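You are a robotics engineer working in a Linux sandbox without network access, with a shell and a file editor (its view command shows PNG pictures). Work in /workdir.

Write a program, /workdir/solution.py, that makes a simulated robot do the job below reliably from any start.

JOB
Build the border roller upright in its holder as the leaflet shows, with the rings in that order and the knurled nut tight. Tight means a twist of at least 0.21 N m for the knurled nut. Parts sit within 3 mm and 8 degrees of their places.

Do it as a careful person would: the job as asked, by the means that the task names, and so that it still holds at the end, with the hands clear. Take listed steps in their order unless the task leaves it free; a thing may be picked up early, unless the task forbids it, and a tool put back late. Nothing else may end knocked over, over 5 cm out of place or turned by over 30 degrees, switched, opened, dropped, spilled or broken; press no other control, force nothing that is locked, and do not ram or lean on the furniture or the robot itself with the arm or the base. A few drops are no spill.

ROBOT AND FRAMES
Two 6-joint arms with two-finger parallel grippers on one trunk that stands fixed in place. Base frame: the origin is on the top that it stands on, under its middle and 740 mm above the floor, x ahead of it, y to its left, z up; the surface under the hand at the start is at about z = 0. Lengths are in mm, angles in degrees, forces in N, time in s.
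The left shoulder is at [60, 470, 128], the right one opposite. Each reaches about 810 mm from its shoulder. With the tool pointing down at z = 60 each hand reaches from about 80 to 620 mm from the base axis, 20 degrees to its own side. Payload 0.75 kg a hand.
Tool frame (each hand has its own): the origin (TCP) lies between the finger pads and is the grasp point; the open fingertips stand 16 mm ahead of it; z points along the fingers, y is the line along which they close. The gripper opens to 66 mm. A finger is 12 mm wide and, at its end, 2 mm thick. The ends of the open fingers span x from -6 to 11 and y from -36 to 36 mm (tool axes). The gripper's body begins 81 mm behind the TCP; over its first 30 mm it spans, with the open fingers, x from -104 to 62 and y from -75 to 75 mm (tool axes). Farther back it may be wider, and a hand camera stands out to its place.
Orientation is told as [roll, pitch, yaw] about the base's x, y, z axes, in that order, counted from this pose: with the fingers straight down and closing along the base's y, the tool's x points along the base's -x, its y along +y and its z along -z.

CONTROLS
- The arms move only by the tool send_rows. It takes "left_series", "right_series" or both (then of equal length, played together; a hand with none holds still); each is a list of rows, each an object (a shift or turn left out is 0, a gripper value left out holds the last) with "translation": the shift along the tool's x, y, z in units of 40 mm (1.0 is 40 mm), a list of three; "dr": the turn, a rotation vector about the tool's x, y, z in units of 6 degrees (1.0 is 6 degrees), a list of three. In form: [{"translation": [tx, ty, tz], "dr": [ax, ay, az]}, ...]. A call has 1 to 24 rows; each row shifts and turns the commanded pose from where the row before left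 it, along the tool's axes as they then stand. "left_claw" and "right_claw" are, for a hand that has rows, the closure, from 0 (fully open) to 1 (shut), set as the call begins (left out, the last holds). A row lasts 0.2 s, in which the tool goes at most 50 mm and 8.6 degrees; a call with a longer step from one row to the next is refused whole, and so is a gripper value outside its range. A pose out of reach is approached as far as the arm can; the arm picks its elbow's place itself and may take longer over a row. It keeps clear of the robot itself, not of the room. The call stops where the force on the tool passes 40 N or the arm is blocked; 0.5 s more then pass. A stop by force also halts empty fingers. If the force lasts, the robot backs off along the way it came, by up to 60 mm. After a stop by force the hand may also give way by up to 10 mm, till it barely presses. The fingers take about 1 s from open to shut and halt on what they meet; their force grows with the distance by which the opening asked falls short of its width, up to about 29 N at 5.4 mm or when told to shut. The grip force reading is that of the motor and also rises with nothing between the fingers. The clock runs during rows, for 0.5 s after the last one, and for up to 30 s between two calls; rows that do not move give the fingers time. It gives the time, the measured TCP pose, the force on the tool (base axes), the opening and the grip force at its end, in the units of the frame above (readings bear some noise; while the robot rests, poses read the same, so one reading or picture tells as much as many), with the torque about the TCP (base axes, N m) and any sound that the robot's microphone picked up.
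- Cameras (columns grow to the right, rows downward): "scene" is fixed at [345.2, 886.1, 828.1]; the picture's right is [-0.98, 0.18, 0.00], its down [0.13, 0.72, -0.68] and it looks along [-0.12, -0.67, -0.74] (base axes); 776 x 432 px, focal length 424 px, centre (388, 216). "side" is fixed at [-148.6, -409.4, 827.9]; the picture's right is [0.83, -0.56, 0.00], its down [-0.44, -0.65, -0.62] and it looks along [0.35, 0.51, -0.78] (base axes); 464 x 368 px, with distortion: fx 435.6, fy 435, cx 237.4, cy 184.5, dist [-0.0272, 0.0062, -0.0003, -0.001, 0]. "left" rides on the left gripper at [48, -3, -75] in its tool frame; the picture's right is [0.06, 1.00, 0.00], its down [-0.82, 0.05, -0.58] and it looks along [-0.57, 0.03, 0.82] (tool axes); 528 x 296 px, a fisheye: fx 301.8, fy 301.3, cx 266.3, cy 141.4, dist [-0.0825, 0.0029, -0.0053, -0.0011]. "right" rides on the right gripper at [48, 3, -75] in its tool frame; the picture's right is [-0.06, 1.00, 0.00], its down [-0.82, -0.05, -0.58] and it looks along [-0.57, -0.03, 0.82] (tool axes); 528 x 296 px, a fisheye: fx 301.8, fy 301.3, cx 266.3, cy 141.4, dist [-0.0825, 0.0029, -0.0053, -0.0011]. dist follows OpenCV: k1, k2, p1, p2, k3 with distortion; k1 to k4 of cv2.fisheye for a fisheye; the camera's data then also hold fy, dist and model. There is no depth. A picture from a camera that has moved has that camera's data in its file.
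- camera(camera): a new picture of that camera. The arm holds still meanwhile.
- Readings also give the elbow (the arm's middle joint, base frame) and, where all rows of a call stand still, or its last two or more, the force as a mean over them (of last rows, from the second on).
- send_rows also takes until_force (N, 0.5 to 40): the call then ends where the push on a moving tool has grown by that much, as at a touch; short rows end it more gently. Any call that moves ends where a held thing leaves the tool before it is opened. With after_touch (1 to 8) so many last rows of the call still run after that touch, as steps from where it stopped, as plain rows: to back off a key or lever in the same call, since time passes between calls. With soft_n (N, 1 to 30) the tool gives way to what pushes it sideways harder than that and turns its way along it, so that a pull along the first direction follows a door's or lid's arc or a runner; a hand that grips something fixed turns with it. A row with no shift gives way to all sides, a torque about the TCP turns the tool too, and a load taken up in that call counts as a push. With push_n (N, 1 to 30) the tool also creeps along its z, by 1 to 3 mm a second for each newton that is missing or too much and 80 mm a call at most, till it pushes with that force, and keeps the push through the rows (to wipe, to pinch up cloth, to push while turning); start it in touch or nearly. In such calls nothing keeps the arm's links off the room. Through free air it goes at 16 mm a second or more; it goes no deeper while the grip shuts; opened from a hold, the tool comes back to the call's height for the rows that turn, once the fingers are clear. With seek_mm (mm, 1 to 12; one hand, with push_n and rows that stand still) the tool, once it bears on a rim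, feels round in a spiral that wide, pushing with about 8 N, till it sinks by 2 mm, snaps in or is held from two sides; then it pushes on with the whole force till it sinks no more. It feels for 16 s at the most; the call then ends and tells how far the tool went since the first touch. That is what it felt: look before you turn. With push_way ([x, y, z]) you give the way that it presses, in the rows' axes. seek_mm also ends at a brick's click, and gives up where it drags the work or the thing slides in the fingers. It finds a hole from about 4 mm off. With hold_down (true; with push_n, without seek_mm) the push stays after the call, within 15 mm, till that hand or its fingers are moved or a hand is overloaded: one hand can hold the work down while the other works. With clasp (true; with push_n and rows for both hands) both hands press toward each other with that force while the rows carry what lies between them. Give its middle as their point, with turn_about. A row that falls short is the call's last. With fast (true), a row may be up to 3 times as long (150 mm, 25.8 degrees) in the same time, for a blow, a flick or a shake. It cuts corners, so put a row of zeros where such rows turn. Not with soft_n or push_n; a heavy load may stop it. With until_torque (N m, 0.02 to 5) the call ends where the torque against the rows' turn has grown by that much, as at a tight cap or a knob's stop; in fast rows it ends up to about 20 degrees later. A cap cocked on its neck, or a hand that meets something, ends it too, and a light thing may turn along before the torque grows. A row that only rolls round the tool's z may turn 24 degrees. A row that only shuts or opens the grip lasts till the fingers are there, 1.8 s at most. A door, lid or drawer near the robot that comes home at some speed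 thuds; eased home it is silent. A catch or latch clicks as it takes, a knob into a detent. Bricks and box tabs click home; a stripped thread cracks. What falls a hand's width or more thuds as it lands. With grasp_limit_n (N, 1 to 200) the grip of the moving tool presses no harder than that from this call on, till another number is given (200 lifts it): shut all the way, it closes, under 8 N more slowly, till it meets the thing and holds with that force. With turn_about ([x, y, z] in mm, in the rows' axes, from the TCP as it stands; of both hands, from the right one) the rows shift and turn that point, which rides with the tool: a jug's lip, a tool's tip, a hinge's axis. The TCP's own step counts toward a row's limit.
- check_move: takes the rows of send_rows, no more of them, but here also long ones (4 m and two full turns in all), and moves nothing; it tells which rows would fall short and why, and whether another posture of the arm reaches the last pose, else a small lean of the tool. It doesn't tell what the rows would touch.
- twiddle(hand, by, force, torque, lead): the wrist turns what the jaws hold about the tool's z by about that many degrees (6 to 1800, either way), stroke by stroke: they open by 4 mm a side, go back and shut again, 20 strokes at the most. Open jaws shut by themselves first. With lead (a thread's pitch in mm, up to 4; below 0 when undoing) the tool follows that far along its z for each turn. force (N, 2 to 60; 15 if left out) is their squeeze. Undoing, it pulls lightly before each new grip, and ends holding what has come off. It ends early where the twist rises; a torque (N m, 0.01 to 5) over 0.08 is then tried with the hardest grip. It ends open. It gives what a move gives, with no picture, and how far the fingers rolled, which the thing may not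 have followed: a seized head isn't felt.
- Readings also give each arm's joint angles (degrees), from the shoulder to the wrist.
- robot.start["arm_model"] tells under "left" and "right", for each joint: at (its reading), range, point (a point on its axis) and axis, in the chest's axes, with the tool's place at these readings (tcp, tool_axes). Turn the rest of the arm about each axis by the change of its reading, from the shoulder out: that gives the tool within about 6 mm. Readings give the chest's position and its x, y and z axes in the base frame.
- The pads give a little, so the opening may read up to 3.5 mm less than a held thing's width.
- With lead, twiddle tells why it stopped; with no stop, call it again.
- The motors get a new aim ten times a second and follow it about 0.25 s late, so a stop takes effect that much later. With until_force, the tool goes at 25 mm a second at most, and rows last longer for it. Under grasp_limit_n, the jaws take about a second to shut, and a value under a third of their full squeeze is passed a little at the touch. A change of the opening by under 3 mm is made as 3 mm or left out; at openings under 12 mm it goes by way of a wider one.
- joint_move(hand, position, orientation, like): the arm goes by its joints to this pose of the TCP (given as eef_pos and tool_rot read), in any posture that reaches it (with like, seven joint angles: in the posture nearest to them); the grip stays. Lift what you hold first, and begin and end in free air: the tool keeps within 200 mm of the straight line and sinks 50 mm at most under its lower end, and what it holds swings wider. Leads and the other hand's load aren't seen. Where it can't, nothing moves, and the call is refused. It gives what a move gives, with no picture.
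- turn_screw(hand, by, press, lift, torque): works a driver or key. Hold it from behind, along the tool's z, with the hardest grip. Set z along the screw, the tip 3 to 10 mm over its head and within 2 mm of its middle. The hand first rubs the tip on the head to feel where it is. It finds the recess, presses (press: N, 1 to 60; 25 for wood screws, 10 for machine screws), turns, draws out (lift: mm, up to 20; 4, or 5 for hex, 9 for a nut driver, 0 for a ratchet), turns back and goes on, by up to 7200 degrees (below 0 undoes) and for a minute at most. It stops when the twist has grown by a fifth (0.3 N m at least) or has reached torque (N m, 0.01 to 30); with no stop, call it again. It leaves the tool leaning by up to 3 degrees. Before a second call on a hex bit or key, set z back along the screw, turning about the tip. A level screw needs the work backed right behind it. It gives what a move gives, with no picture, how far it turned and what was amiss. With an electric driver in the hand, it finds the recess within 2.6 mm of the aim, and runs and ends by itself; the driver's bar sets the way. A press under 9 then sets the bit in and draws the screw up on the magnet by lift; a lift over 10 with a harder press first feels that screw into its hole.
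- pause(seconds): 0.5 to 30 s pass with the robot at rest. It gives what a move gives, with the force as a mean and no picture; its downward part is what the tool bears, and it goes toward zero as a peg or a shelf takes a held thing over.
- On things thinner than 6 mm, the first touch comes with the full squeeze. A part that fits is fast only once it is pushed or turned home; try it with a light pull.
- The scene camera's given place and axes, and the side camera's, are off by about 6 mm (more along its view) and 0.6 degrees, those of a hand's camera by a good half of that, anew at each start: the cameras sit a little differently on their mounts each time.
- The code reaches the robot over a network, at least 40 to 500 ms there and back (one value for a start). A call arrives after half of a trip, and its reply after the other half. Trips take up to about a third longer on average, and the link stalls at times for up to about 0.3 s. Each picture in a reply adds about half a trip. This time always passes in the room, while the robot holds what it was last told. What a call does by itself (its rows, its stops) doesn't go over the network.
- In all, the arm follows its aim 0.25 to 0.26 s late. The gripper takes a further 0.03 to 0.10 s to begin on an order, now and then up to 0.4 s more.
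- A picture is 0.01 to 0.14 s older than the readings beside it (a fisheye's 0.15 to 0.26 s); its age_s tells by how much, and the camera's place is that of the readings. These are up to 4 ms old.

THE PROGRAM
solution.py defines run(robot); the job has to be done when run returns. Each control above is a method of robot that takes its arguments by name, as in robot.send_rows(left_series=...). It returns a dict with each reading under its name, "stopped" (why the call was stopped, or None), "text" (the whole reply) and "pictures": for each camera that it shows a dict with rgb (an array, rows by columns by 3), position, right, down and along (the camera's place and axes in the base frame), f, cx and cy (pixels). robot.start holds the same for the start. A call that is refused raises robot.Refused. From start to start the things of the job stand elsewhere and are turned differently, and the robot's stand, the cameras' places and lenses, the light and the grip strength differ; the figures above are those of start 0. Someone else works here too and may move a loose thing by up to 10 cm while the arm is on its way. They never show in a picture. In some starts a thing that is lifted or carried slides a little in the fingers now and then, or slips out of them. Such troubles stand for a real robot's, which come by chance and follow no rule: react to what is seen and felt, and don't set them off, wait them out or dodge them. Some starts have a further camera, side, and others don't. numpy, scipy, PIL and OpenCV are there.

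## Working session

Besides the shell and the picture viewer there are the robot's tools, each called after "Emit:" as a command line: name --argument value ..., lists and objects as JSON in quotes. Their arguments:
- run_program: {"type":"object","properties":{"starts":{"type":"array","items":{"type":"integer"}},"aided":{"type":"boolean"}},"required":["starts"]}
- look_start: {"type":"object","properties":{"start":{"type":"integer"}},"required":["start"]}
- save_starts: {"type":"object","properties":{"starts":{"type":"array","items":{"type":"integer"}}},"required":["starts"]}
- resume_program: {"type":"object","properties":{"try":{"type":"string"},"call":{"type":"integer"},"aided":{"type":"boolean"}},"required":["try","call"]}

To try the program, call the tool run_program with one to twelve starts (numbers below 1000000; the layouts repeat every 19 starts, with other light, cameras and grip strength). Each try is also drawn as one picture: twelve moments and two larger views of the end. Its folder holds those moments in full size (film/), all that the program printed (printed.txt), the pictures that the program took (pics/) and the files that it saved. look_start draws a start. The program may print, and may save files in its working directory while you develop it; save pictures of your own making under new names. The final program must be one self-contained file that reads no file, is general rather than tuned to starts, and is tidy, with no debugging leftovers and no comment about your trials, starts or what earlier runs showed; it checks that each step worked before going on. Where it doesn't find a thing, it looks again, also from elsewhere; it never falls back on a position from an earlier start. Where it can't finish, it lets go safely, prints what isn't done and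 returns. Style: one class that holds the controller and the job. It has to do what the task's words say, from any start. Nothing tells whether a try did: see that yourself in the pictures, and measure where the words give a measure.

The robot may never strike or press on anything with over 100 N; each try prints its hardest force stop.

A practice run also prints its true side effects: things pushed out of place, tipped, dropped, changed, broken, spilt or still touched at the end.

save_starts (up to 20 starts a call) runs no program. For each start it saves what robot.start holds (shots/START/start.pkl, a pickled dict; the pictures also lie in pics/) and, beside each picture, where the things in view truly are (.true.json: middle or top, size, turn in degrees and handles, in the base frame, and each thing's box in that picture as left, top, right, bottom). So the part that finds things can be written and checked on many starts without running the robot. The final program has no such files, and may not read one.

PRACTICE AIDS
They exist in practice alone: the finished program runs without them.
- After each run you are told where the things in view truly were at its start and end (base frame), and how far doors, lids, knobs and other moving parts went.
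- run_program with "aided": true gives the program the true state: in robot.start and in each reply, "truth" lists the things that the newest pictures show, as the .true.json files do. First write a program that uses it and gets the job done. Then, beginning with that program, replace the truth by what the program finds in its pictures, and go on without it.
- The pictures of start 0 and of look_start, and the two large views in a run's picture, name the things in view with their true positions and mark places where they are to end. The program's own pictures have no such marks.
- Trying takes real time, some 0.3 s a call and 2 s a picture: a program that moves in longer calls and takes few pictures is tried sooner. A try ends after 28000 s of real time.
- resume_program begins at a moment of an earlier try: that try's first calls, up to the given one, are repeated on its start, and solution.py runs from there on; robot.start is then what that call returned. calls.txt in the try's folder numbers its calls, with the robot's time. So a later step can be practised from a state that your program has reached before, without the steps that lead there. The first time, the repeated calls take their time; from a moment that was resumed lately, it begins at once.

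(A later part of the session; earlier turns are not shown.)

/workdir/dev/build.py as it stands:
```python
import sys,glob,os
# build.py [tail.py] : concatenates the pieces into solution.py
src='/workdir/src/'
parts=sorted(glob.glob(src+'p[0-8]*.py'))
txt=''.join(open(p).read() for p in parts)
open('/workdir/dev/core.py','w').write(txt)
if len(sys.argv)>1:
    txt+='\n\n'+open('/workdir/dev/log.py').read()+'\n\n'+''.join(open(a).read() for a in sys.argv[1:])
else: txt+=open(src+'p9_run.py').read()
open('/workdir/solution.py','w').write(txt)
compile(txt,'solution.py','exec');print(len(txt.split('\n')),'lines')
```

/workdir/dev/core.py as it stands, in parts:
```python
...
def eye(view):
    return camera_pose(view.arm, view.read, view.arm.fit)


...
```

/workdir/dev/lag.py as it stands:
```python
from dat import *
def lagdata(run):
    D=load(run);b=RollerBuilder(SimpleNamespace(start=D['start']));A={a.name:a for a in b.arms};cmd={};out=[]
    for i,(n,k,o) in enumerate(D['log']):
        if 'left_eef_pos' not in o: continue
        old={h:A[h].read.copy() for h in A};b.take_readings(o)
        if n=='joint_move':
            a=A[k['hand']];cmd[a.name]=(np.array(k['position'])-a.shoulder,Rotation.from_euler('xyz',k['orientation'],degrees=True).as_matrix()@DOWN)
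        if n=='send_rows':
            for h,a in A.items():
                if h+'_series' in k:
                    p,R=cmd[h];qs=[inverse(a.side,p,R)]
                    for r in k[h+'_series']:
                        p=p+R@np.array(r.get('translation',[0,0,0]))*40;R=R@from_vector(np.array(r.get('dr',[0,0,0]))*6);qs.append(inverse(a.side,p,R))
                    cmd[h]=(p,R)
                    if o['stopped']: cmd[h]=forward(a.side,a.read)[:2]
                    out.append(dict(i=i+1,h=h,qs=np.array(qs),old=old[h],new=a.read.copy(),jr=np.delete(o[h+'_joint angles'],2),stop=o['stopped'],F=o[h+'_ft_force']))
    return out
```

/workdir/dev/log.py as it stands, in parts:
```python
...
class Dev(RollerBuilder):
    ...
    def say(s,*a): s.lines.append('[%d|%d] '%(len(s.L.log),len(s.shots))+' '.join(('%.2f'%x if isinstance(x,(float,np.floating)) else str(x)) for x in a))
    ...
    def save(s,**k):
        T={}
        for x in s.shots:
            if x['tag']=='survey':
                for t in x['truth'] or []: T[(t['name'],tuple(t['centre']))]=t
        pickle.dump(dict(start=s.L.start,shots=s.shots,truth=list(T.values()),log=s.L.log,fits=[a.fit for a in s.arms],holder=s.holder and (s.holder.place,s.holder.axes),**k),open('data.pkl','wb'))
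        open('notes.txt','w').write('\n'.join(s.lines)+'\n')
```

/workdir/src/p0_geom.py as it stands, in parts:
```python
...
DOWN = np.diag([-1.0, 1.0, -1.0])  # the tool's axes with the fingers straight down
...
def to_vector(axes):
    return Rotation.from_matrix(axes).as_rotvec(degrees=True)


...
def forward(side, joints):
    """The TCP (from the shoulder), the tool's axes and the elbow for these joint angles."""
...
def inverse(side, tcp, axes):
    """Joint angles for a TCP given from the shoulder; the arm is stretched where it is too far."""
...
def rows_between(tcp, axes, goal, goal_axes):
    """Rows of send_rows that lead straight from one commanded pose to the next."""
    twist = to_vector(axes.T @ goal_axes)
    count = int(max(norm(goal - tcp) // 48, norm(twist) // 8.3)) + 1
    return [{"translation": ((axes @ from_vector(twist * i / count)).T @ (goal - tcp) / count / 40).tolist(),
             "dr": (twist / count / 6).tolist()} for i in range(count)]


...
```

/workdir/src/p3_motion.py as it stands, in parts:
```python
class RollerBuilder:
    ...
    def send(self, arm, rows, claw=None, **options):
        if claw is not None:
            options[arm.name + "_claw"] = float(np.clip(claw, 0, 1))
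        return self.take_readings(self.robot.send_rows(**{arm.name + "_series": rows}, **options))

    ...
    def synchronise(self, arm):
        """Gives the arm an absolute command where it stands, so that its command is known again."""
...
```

View /workdir/start0/pics/000_scene.png

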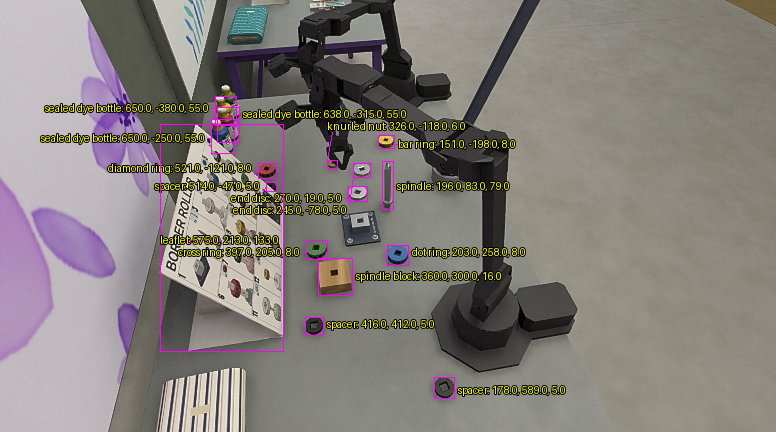

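```bash
cd /workdir/dev; cat > l2.py <<'E'
from lag import *
L=lagdata('007_start1')
for d in L:
    if d['i']<106 or d['h']!='left': continue
    qs=d['qs']
    if len(qs)==2 and np.abs(qs[1]-qs[0]).max()<1e-6: continue
    print(d['i'],len(qs)-1,'dc',qs[-1]-qs[0],'dr',d['new']-d['old'],'lag',d['new']-qs[-1],'F',np.array(d['F']))
E
python3 l2.py
```

```text
108 6 dc [-0.54  0.52  6.3  -0.4  -6.82  4.53] dr [-0.39  0.46  6.23 -0.32 -6.64  4.15] lag [ 0.09  0.31  0.13  0.09  0.22 -0.44] F [ 2.1 -1.4  3.5]
109 1 dc [ 0.3  -1.6  -0.85  0.4   0.02 -0.24] dr [ 0.01  0.08 -0.12  0.39 -0.3   0.21] lag [-0.21  1.98  0.86  0.08 -0.1   0.01] F [ 1.9 -0.3 -5.7]
110 1 dc [ 0.06 -0.16  0.   -0.4   0.38  0.  ] dr [ 0.29 -0.18 -0.05 -0.47  0.04  0.  ] lag [ 0.03  1.97  0.81  0.01 -0.45  0.02] F [ 4.5 -2.1 -3.7]
111 1 dc [-0.36  0.    0.85  0.12  0.25  0.  ] dr [-0.31 -0.2  -0.    0.08  0.74 -0.02] lag [ 0.07  1.77 -0.05 -0.04  0.04 -0.  ] F [ 7.3 -3.5 -0.6]
112 1 dc [ 0.12  1.76  0.1   0.12 -0.35  0.  ] dr [-0.05  0.07  0.67  0.   -0.74  0.03] lag [-0.1   0.08  0.52 -0.15 -0.36  0.03] F [ 0.7 -0.7  3.7]
113 1 dc [ 0.13  0.15 -0.85  0.11 -0.14  0.  ] dr [ 0.02  0.5  -0.48  0.05  0.07  0.  ] lag [-0.21  0.43  0.9  -0.21 -0.15  0.03] F [-11.8   6.6  -1.6]
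114 1 dc [ 0.11 -1.69 -0.09  0.    0.18  0.  ] dr [ 0.02 -0.08 -0.5   0.3   0.31 -0.33] lag [-0.3   2.04  0.48  0.09 -0.02 -0.3 ] F [ 9.9 -3.5 -1.9]
115 7 dc [ 0.09  2.18  2.59 -0.15 -2.78  0.34] dr [ 0.12  0.59  2.02 -0.03 -2.7   0.24] lag [-0.27  0.44 -0.09  0.22  0.06 -0.41] F [ 1.  -0.3  4.5]
116 1 dc [-0.38  0.01  0.    0.   -0.   -0.1 ] dr [-0.11  0.08  0.04  0.05 -0.04  0.08] lag [-0.    0.51 -0.05  0.27  0.02 -0.23] F [-0.8  0.2  3.5]
117 1 dc [ 0.38 -1.62  0.5  -0.26 -0.37  0.  ] dr [-0.01  0.01  0.44 -0.18 -0.34 -0.07] lag [-0.39  2.13 -0.1   0.36  0.05 -0.3 ] F [14.1 -6.6 -0.8]
118 1 dc [ 0.09 -0.1   0.06 -0.09  0.    0.  ] dr [ 0.02 -0.2   0.2  -0.05 -0.09 -0.06] lag [-0.45  2.04  0.04  0.4  -0.05 -0.37] F [14.3 -5.5 -0.8]
124 7 dc [-0.39 -1.21 -4.31  0.27  5.07  0.17] dr [ 0.13 -0.92 -3.4  -0.04  4.89  0.37] lag [ 0.16  2.24  1.05 -0.05 -0.26 -0.03] F [ 3.1 -1.4 -8.2]
127 24 dc [37.89 -2.83 -1.27 -0.11  4.61 29.34] dr [37.55 -3.02 -1.62  0.04  4.55 29.29] lag [-0.21  1.95  0.71  0.14 -0.36 -0.12] F [  9.3 -15.2  -2.3]
128 2 dc [0. 0. 0. 0. 0. 0.] dr [ 0.   -0.03  0.03  0.    0.    0.01] lag [-0.21  1.92  0.74  0.14 -0.36 -0.11] F [  8.2 -14.7  -1.4]
129 7 dc [-0.45  2.07  3.35 -0.3  -3.91 -0.56] dr [-0.08  0.87  2.62 -0.37 -3.24 -0.51] lag [ 0.16  0.72  0.02  0.07  0.31 -0.06] F [ 0.8 -1.5  2.3]
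130 1 dc [ 0.   -1.51 -0.03  0.3   0.   -0.26] dr [-0.13 -0.01  0.23  0.23 -0.2  -0.17] lag [ 0.04  2.22  0.28 -0.    0.1   0.03] F [  6.5 -13.   -2.4]
131 1 dc [-0.04 -0.21 -0.42  0.1  -0.15  0.83] dr [ 0.01 -0.26 -0.03  0.09 -0.26  0.79] lag [ 0.08  2.18  0.66 -0.02 -0.01 -0.02] F [  5.9 -10.2  -3.7]
132 1 dc [-0.05  1.72 -0.18 -0.    0.12 -0.39] dr [-0.03  0.01 -0.03  0.    0.04 -0.43] lag [ 0.1   0.46  0.81 -0.02 -0.1  -0.05] F [-3.3  5.7 -2.1]
133 1 dc [ 0.    0.04 -0.15  0.    0.08  0.  ] dr [-0.    0.12 -0.04 -0.02  0.14  0.  ] lag [ 0.1   0.55  0.91 -0.03 -0.03 -0.05] F [-6.5 12.6 -5. ]
134 1 dc [ 0.   -1.72 -0.11  0.   -0.09  0.  ] dr [-0.01  0.03 -0.15  0.05  0.03 -0.12] lag [ 0.09  2.29  0.87  0.02  0.09 -0.17] F [ 2.9 -4.4 -7.2]
135 1 dc [ 0.   -0.12  0.63  0.   -0.1   0.  ] dr [-0.   -0.43  0.2  -0.   -0.36  0.19] lag [ 0.09  1.98  0.44  0.01 -0.18  0.03] F [  8.3 -14.7  -1.6]
138 7 dc [-0.    2.22  1.62 -0.02 -1.98  0.  ] dr [-0.16  0.56  1.7   0.09 -1.98 -0.14] lag [-0.06  0.29  0.55  0.12 -0.17 -0.11] F [ 1.1 -1.5  3.5]
139 6 dc [ 0.54  0.34  1.02 -0.38 -1.36  0.05] dr [ 0.45  0.45  0.9  -0.5  -1.29  0.13] lag [-0.16  0.4   0.42 -0.   -0.11 -0.03] F [-0.1  1.2  1.5]
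140 5 dc [-0.54  0.27  0.73  0.38 -1.01  0.  ] dr [-0.12  0.53  0.27  0.08 -0.53  0.15] lag [ 0.27  0.65 -0.04 -0.31  0.37  0.12] F [ 0.9 -1.   2.8]
146 11 dc [  0.02  -1.77 -15.72   0.    16.91  -0.06] dr [ -0.22  -2.11 -14.84   0.37  16.27  -0.23] lag [ 0.04  0.38  0.83  0.01 -0.24 -0.03] F [-6.5 12.1 -4.5]
149 24 dc [   6.68    9.29  -16.68   -4.68   -0.21 -130.28] dr [   6.41    9.29  -16.66   -4.38    0.01 -130.07] lag [-0.24  0.4   0.79  0.31  0.04  0.18] F [-6.4 14.6 -5.8]
150 24 dc [   7.83   10.29   -9.13   -5.42  -10.42 -164.47] dr [   8.02   10.82  -10.05   -5.65  -10.03 -164.53] lag [-0.05  0.92 -0.13  0.08  0.43  0.12] F [ 0.2 -2.1  2.8]
151 7 dc [  0.33   6.18   8.4   -0.89 -14.32  -4.18] dr [  0.15   5.44   9.03  -0.69 -14.8   -4.59] lag [-0.23  0.18  0.51  0.29 -0.06 -0.29] F [ 0.6 -2.2  4.7]
154 7 dc [-1.18  4.54 -3.04  0.52 -2.08 -0.63] dr [-0.68  5.08 -3.13 -0.   -1.65 -0.17] lag [ 0.26  0.72  0.51 -0.2   0.28  0.06] F [-4.7 17.9  0.5]
155 1 dc [ 0.   -1.68  0.43 -0.   -0.    0.04] dr [-0.06  0.12 -0.2   0.27 -0.28 -0.09] lag [ 0.19  2.53 -0.12  0.06 -0.01 -0.06] F [  4.3 -20.8  -2.2]
156 1 dc [-0.1  -0.18  0.5   0.   -0.17  0.  ] dr [-0.09 -0.42  0.98 -0.01 -0.57  0.  ] lag [ 0.21  2.28  0.35  0.05 -0.41 -0.06] F [  6.4 -24.7  -1.2]
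157 7 dc [-0.32  4.51 -2.83 -0.01 -0.4  -0.12] dr [-0.4   2.94 -2.75  0.1  -0.01 -0.01] lag [ 0.13  0.71  0.43  0.16 -0.01  0.05] F [-1.4  2.2  2.9]
158 1 dc [ 0.66 -1.63  0.51 -0.34  0.    0.11] dr [ 0.36 -0.12  0.28 -0.32  0.01 -0.07] lag [-0.17  2.21  0.2   0.18 -0.   -0.13] F [ 1.6 -6.2 -3.2]
159 1 dc [-0.66  1.63  0.16  0.34 -0.41  0.  ] dr [-0.55  0.14 -0.06  0.33 -0.26  0.01] lag [-0.06  0.73 -0.02  0.17  0.15 -0.12] F [ 0.7 -4.4  3.7]
160 1 dc [ 0.38 -1.54  0.22 -0.13 -0.15  0.  ] dr [ 0.12 -0.16  0.92 -0.04 -0.64 -0.05] lag [-0.33  2.11  0.68  0.26 -0.35 -0.17] F [ 2.  -9.3 -3.7]
161 1 dc [ 0.15  1.49 -0.89 -0.08  0.18  0.  ] dr [ 0.19  0.07 -0.83 -0.    0.32 -0.02] lag [-0.29  0.69  0.74  0.34 -0.2  -0.2 ] F [-3.6 19.5  0.4]
162 1 dc [-0.27  0.04  0.39 -0.08  0.17  0.  ] dr [-0.01  0.02  0.48 -0.11 -0.34 -0.08] lag [-0.03  0.67  0.83  0.31 -0.72 -0.28] F [ 1.4 -7.5  2.4]
163 1 dc [-0.03  0.   -0.26 -0.    0.5   0.  ] dr [ 0.01 -0.01 -0.25 -0.03  0.85  0.09] lag [ 0.02  0.66  0.84  0.28 -0.36 -0.19] F [-5.1 18.6  0.4]
169 7 dc [-0.04 -2.41 -3.94  0.52  4.4  -0.92] dr [ 0.05 -0.22 -4.3   0.31  5.02 -0.31] lag [ 0.1   3.2  -0.49  0.07  0.89  0.42] F [ 1.4 -4.6 -7.6]
172 23 dc [ -5.84 -27.16  20.72  -5.74  29.26  71.72] dr [ -5.95 -28.24  21.26  -5.57  28.46  70.86] lag [-0.02  2.04  0.13  0.29 -0.05 -0.47] F [  5.8 -18.7   3.8]
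175 10 dc [ 3.11 -2.05  5.46 -6.37 -4.35  2.14] dr [ 2.92 -2.01  5.38 -6.01 -4.2   2.65] lag [-0.19  2.05  0.13  0.65  0.06  0.06] F [  4.3 -18.    3.9]
176 1 dc [-0.3   0.    0.    0.   -0.    0.08] dr [-0.05 -0.07  0.06 -0.12 -0.08 -0.07] lag [ 0.05  1.98  0.19  0.53 -0.03 -0.08] F [  4.6 -16.6   2.8]
177 1 dc [-0.04 -0.22  0.5  -0.25 -0.32  0.  ] dr [-0.04 -0.26  0.6  -0.22 -0.42 -0.04] lag [ 0.05  1.93  0.29  0.56 -0.13 -0.12] F [  5.4 -16.6   2.2]
178 1 dc [0.   1.43 0.   0.   0.33 0.  ] dr [-0.02 -0.05  0.13 -0.27  0.12  0.36] lag [ 0.03  0.45  0.42  0.29 -0.34  0.24] F [-1.1  3.8 -0.8]
179 1 dc [ 0.34  0.09 -0.51  0.36  0.    0.09] dr [ 0.09  0.22 -0.17  0.26  0.16 -0.06] lag [-0.22  0.58  0.76  0.19 -0.18  0.08] F [-2.8  6.7 -2.3]
180 1 dc [-0.31 -1.48  0.42  0.   -0.23 -0.  ] dr [ 0.05 -0.08 -0.02 -0.05 -0.12 -0.08] lag [ 0.14  1.98  0.32  0.14 -0.06 -0.  ] F [  4.3 -16.4   2.6]
181 1 dc [-0.11 -0.04  0.1  -0.   -0.07 -0.  ] dr [-0.04 -0.09  0.08 -0.03 -0.1  -0.05] lag [ 0.21  1.92  0.29  0.11 -0.09 -0.05] F [  3.3 -10.   -0.9]
182 7 dc [-0.07  1.41  2.67  0.12 -2.44  0.58] dr [-0.25 -0.01  2.78  0.24 -2.7   0.55] lag [ 0.03  0.5   0.4   0.23 -0.35 -0.08] F [ 1.  -3.3  2.8]
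183 6 dc [ 0.44  0.13  2.09 -0.15 -2.05  0.84] dr [ 0.39  0.12  1.74 -0.21 -1.75  1.  ] lag [-0.02  0.48  0.05  0.17 -0.05  0.08] F [ 0.3 -0.9  3.8]
184 9 dc [-0.44  0.38  2.85  0.16 -2.99  1.21] dr [-0.17  0.21  3.    0.23 -3.21  1.05] lag [ 0.25  0.32  0.21  0.24 -0.28 -0.08] F [-0.5 -1.   4.3]
185 11 dc [ 0.    2.69  7.51 -0.65 -9.43  3.9 ] dr [-0.13  2.7   7.34 -0.41 -9.16  3.96] lag [ 0.12  0.34  0.04  0.48 -0.01 -0.03] F [ 0.  -1.6  3.9]
191 9 dc [  0.07  -4.62 -15.35   0.51  16.65  -6.7 ] dr [ -0.34  -2.56 -15.53   0.51  16.75  -6.81] lag [-0.12  2.43 -0.05  0.4   0.09 -0.12] F [ 0.  -0.8 -5.9]
```

```bash
cd /workdir/dev; cat > l3.py <<'E'
from lag import *
L=lagdata('007_start1')
prev=None
for d in L:
    if d['i']<106 or d['h']!='left' or d['i']>140: continue
    qs=d['qs']
    p,R,_=forward(-1,d['new']);pc,Rc,_=forward(-1,qs[-1])
    print(d['i'],len(qs)-1,'dc',qs[-1]-qs[0],'dr',d['new']-d['old'],'jr',d['jr']-d['new'],'cart',p-pc,to_vector(R@Rc.T))
E
python3 l3.py; sed -n 105,116p ../runs/007_start1/calls.txt | cut -c1-250
```

```text
107 1 dc [0. 0. 0. 0. 0. 0.] dr [-0.    0.02  0.1   0.04 -0.03 -0.01] jr [ 0.02  0.08 -0.1  -0.02 -0.    0.04] cart [-0.55  0.8  -4.16] [ 0.24  0.55 -0.  ]
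108 6 dc [-0.54  0.52  6.3  -0.4  -6.82  4.53] dr [-0.39  0.46  6.23 -0.32 -6.64  4.15] jr [ 0.    0.01 -0.03  0.1   0.04 -0.02] cart [-1.78 -0.36 -3.23] [ 0.18  0.62 -0.51]
109 1 dc [ 0.3  -1.6  -0.85  0.4   0.02 -0.24] dr [ 0.01  0.08 -0.12  0.39 -0.3   0.21] jr [-0.    0.04 -0.01  0.11 -0.06 -0.03] cart [ -2.95   2.92 -21.22] [1.05 2.53 0.24]
110 1 dc [ 0.06 -0.16  0.   -0.4   0.38  0.  ] dr [ 0.29 -0.18 -0.05 -0.47  0.04  0.  ] jr [ 0.01  0.01  0.04  0.08 -0.09 -0.03] cart [ -2.28   0.76 -20.75] [0.95 2.12 0.  ]
111 1 dc [-0.36  0.    0.85  0.12  0.25  0.  ] dr [-0.31 -0.2  -0.    0.08  0.74 -0.02] jr [ 0.02  0.01  0.05  0.   -0.03 -0.02] cart [ -0.47  -0.34 -14.53] [ 0.75  1.59 -0.08]
112 1 dc [ 0.12  1.76  0.1   0.12 -0.35  0.  ] dr [-0.05  0.07  0.67  0.   -0.74  0.03] jr [-0.03  0.04 -0.12  0.1   0.01 -0.04] cart [-0.55  1.7  -3.35] [0.23 0.17 0.1 ]
113 1 dc [ 0.13  0.15 -0.85  0.11 -0.14  0.  ] dr [ 0.02  0.5  -0.48  0.05  0.07  0.  ] jr [-0.05  0.04 -0.04  0.04  0.04 -0.05] cart [-2.41  3.77 -8.24] [0.67 1.   0.2 ]
114 1 dc [ 0.11 -1.69 -0.09  0.    0.18  0.  ] dr [ 0.02 -0.08 -0.5   0.3   0.31 -0.33] jr [ 0.04  0.03 -0.04  0.04 -0.07 -0.01] cart [ -1.34   3.04 -19.65] [0.94 2.31 0.02]
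115 7 dc [ 0.09  2.18  2.59 -0.15 -2.78  0.34] dr [ 0.12  0.59  2.02 -0.03 -2.7   0.24] jr [ 0.02  0.04 -0.05  0.07  0.03 -0.05] cart [ 0.64  1.43 -3.23] [-0.03  0.45 -0.08]
116 1 dc [-0.38  0.01  0.    0.   -0.   -0.1 ] dr [-0.11  0.08  0.04  0.05 -0.04  0.08] jr [ 0.02  0.06 -0.1   0.02 -0.03 -0.02] cart [-0.49 -0.74 -4.02] [-0.05  0.54 -0.16]
117 1 dc [ 0.38 -1.62  0.5  -0.26 -0.37  0.  ] dr [-0.01  0.01  0.44 -0.18 -0.34 -0.07] jr [ 0.03  0.05 -0.04 -0.    0.02 -0.05] cart [  0.13   2.19 -17.32] [0.53 2.03 0.17]
118 1 dc [ 0.09 -0.1   0.06 -0.09  0.    0.  ] dr [ 0.02 -0.2   0.2  -0.05 -0.09 -0.06] jr [ 0.01  0.05 -0.04  0.05  0.01  0.01] cart [  0.03   2.69 -17.26] [0.49 2.   0.19]
119 1 dc [0. 0. 0. 0. 0. 0.] dr [ 0.   -0.02  0.02 -0.    0.    0.01] jr [ 0.   -0.03 -0.06  0.05  0.    0.01] cart [ -0.07   2.69 -17.16] [0.49 2.   0.19]
121 1 dc [0. 0. 0. 0. 0. 0.] dr [ 0.09 -0.05  0.06 -0.14 -0.05  0.13] jr [ 0.01  0.02 -0.02  0.09  0.05 -0.02] cart [ -0.27   2.49 -17.06] [0.6  1.91 0.19]
122 1 dc [0. 0. 0. 0. 0. 0.] dr [ 0.   -0.02  0.02 -0.    0.    0.01] jr [ 0.01  0.04 -0.04  0.09  0.05 -0.02] cart [ -0.37   2.49 -16.96] [0.6  1.91 0.19]
124 7 dc [-0.39 -1.21 -4.31  0.27  5.07  0.17] dr [ 0.13 -0.92 -3.4  -0.04  4.89  0.37] jr [-0.02  0.06 -0.04  0.03 -0.04 -0.09] cart [ -3.9    0.44 -24.24] [ 1.28  2.74 -0.19]
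125 1 dc [0. 0. 0. 0. 0. 0.] dr [-0.04 -0.1   0.01  0.04 -0.04 -0.04] jr [ 0.01  0.06 -0.05 -0.01  0.1  -0.05] cart [ -3.7    0.54 -23.44] [ 1.19  2.63 -0.19]
127 24 dc [37.89 -2.83 -1.27 -0.11  4.61 29.34] dr [37.55 -3.02 -1.62  0.04  4.55 29.29] jr [ 0.06 -0.02 -0.03 -0.05  0.05  0.06] cart [  0.88   1.02 -19.71] [1.96 1.2  0.12]
128 2 dc [0. 0. 0. 0. 0. 0.] dr [ 0.   -0.03  0.03  0.    0.    0.01] jr [ 0.05  0.01 -0.06 -0.05  0.04  0.05] cart [  0.78   1.12 -19.61] [1.96 1.2  0.12]
129 7 dc [-0.45  2.07  3.35 -0.3  -3.91 -0.56] dr [-0.08  0.87  2.62 -0.37 -3.24 -0.51] jr [ 0.03  0.04 -0.08  0.02 -0.01 -0.03] cart [-1.94  0.22 -6.02] [ 0.89  0.56 -0.22]
130 1 dc [ 0.   -1.51 -0.03  0.3   0.   -0.26] dr [-0.13 -0.01  0.23  0.23 -0.2  -0.17] jr [-0.04  0.05 -0.11  0.1  -0.01 -0.06] cart [ -0.83   0.94 -19.67] [ 2.29  1.24 -0.01]
131 1 dc [-0.04 -0.21 -0.42  0.1  -0.15  0.83] dr [ 0.01 -0.26 -0.03  0.09 -0.26  0.79] jr [-0.05  0.01 -0.08  0.01 -0.05 -0.05] cart [ -1.67   1.75 -21.38] [ 2.49  1.33 -0.1 ]
132 1 dc [-0.05  1.72 -0.18 -0.    0.12 -0.39] dr [-0.03  0.01 -0.03  0.    0.04 -0.43] jr [-0.02  0.   -0.05  0.01 -0.08 -0.12] cart [-2.19  2.35 -7.99] [ 1.03  0.54 -0.16]
133 1 dc [ 0.    0.04 -0.15  0.    0.08  0.  ] dr [-0.    0.12 -0.04 -0.02  0.14  0.  ] jr [-0.02  0.08 -0.01  0.03 -0.02 -0.13] cart [-2.46  2.97 -9.23] [ 1.26  0.65 -0.15]
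134 1 dc [ 0.   -1.72 -0.11  0.   -0.09  0.  ] dr [-0.01  0.03 -0.15  0.05  0.03 -0.12] jr [-0.    0.04 -0.06 -0.02 -0.06 -0.  ] cart [ -2.38   2.68 -23.49] [ 2.84  1.56 -0.26]
135 1 dc [ 0.   -0.12  0.63  0.   -0.1   0.  ] dr [-0.   -0.43  0.2  -0.   -0.36  0.19] jr [-0.    0.08 -0.07 -0.02  0.   -0.1 ] cart [ -1.07   0.35 -18.56] [ 1.96  1.08 -0.05]
136 1 dc [0. 0. 0. 0. 0. 0.] dr [ 0.   -0.03  0.03 -0.    0.    0.  ] jr [-0.01  0.11 -0.1   0.08  0.   -0.1 ] cart [ -1.17   0.45 -18.46] [ 1.96  1.08 -0.05]
138 7 dc [-0.    2.22  1.62 -0.02 -1.98  0.  ] dr [-0.16  0.56  1.7   0.09 -1.98 -0.14] jr [ 0.05  0.05 -0.1  -0.   -0.02 -0.07] cart [-0.83  1.72 -5.19] [ 0.53  0.42 -0.02]
139 6 dc [ 0.54  0.34  1.02 -0.38 -1.36  0.05] dr [ 0.45  0.45  0.9  -0.5  -1.29  0.13] jr [ 0.    0.1  -0.09 -0.    0.07  0.01] cart [ 0.34  2.09 -5.46] [0.63 0.34 0.13]
140 5 dc [-0.54  0.27  0.73  0.38 -1.01  0.  ] dr [-0.12  0.53  0.27  0.08 -0.53  0.15] jr [ 0.02 -0.02  0.04  0.02 -0.1  -0.04] cart [-1.71  0.65 -5.2 ] [ 1.01  0.21 -0.23]
105 205.8 s send_rows
106 206.1 s camera
107 207.7 s send_rows
108 209.6 s send_rows
109 210.6 s send_rows
110 211.5 s send_rows
111 212.4 s send_rows
112 213.3 s send_rows
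113 214.2 s send_rows
114 215.3 s send_rows
115 217.4 s send_rows
116 218.3 s send_rows
```

```bash
cd /workdir/dev; cat > t3.py <<'E'
def run(robot):
    b=Dev(robot)
    try: exp(b)
    except Exception: b.say(traceback.format_exc());print('CRASH')
    b.save()
def exp(b):
    arm=b.arms[0];b.synchronise(arm)
    def go(aims):
        aims=np.array(aims).reshape(-1,6)
        tcps,axes,_=forward(arm.side,np.vstack([arm.aim[None],aims]))
        rows=[r for i in range(len(aims)) for r in rows_between(tcps[i],axes[i],tcps[i+1],axes[i+1])]
        old=arm.read;dc=aims[-1]-arm.aim
        for f in range(0,len(rows),24): b.send(arm,rows[f:f+24])
        arm.aim=aims[-1];b.say('dc',dc,'dr',arm.read-old,'lag',arm.read-arm.aim)
    base=inverse(arm.side,np.array([300,150,200])-arm.shoulder,DOWN)
    go(np.linspace(arm.aim,base,8));E=np.eye(6)
    for j,st in((2,.12),(4,.1),(1,.2)):
        b.say('stairs',j)
        for s in [1]*10+[-1]*16: go(arm.aim+s*st*E[j])
        go(np.linspace(arm.aim,base,6))
    for n in(1,4,12):
        b.say('shoulder jump',n)
        for s in(1,-1,1,-1): go(np.linspace(arm.aim,base+s*.8*E[1],n+1)[1:])
    rng=np.random.default_rng(0);half=np.array([.3,.8,.5,.35,.4,.35])
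    for hold,n,top in((2,10,1.5),(1,20,1.8),(3,7,1.5)):
        b.say('degauss',hold,n)
        for k in range(5):
            go(np.linspace(arm.aim,base+rng.normal(size=6)*2,5)[1:]);b.lines.pop()
            go([base]*2+[base+half*top*(1-.6*i/n)*(-1)**i for i in range(n) for _ in range(hold)]+[base])
    for n in(4,12,22):
        b.say('mono',n)
        for k in range(5):
            go(np.linspace(arm.aim,base+rng.normal(size=6)*2,5)[1:]);b.lines.pop()
            d=np.array([1,2.5,1.5,1,-1.5,1])
            go(np.linspace(arm.aim,base-d,5)[1:]);b.lines.pop()
            go(np.linspace(arm.aim,base,n+1)[1:])
E
python3 build.py t3.py
```

```text
1065 lines
```

Emit:
run_program --starts '[0]' --aided true

```text
start 0: the program ran to its end; ended at 279 s after 170 calls; force stops 0; side effects: none; picture: runs/008_start0/film.png
truly, at the start (base frame, mm): spindle middle [196.0, 83.0, 79.0], turned 65.0 degrees; end disc middle [270.0, 19.0, 5.0], turned 150.0 degrees; dot ring middle [203.0, 258.0, 8.0], turned -29.0 degrees; spacer middle [514.0, -47.0, 5.0], turned 154.0 degrees; diamond ring middle [521.0, -121.0, 8.0], turned -112.0 degrees; spacer middle [416.0, 412.0, 5.0], turned -1.0 degrees; bar ring middle [151.0, -198.0, 8.0], turned 150.0 degrees; spacer middle [178.0, 589.0, 5.0], turned -79.0 degrees; cross ring middle [397.0, 205.0, 8.0], turned -103.0 degrees; end disc middle [245.0, -78.0, 5.0], turned -172.0 degrees; knurled nut middle [326.0, -118.0, 6.0], turned 175.0 degrees; spindle block middle [360.0, 300.0, 16.0], turned -90.0 degrees; leaflet middle [575.0, 213.0, 133.0], turned -91.0 degrees; sealed dye bottle middle [650.0, -250.0, 55.0], turned -93.0 degrees; sealed dye bottle middle [638.0, -315.0, 55.0],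 turned -92.0 degrees; sealed dye bottle middle [650.0, -380.0, 55.0], turned -84.0 degrees
truly, at the end (base frame, mm): spindle middle [196.0, 83.0, 79.0], turned 65.0 degrees; end disc middle [270.0, 19.0, 5.0], turned 150.0 degrees; dot ring middle [203.0, 258.0, 8.0], turned -29.0 degrees; spacer middle [514.0, -47.0, 5.0], turned 154.0 degrees; diamond ring middle [521.0, -121.0, 8.0], turned -112.0 degrees; spacer middle [416.0, 412.0, 5.0], turned -1.0 degrees; bar ring middle [151.0, -198.0, 8.0], turned 150.0 degrees; spacer middle [178.0, 589.0, 5.0], turned -79.0 degrees; cross ring middle [397.0, 205.0, 8.0], turned -103.0 degrees; end disc middle [245.0, -78.0, 5.0], turned -172.0 degrees; knurled nut middle [326.0, -118.0, 6.0], turned 175.0 degrees; spindle block middle [360.0, 300.0, 16.0], turned -90.0 degrees; leaflet middle [575.0, 213.0, 133.0], turned -91.0 degrees; sealed dye bottle middle [650.0, -250.0, 55.0], turned -93.0 degrees; sealed dye bottle middle [638.0, -315.0, 55.0], turned -92.0 degrees; sealed dye bottle middle [650.0, -380.0, 55.0], turned -84.0 degrees
```

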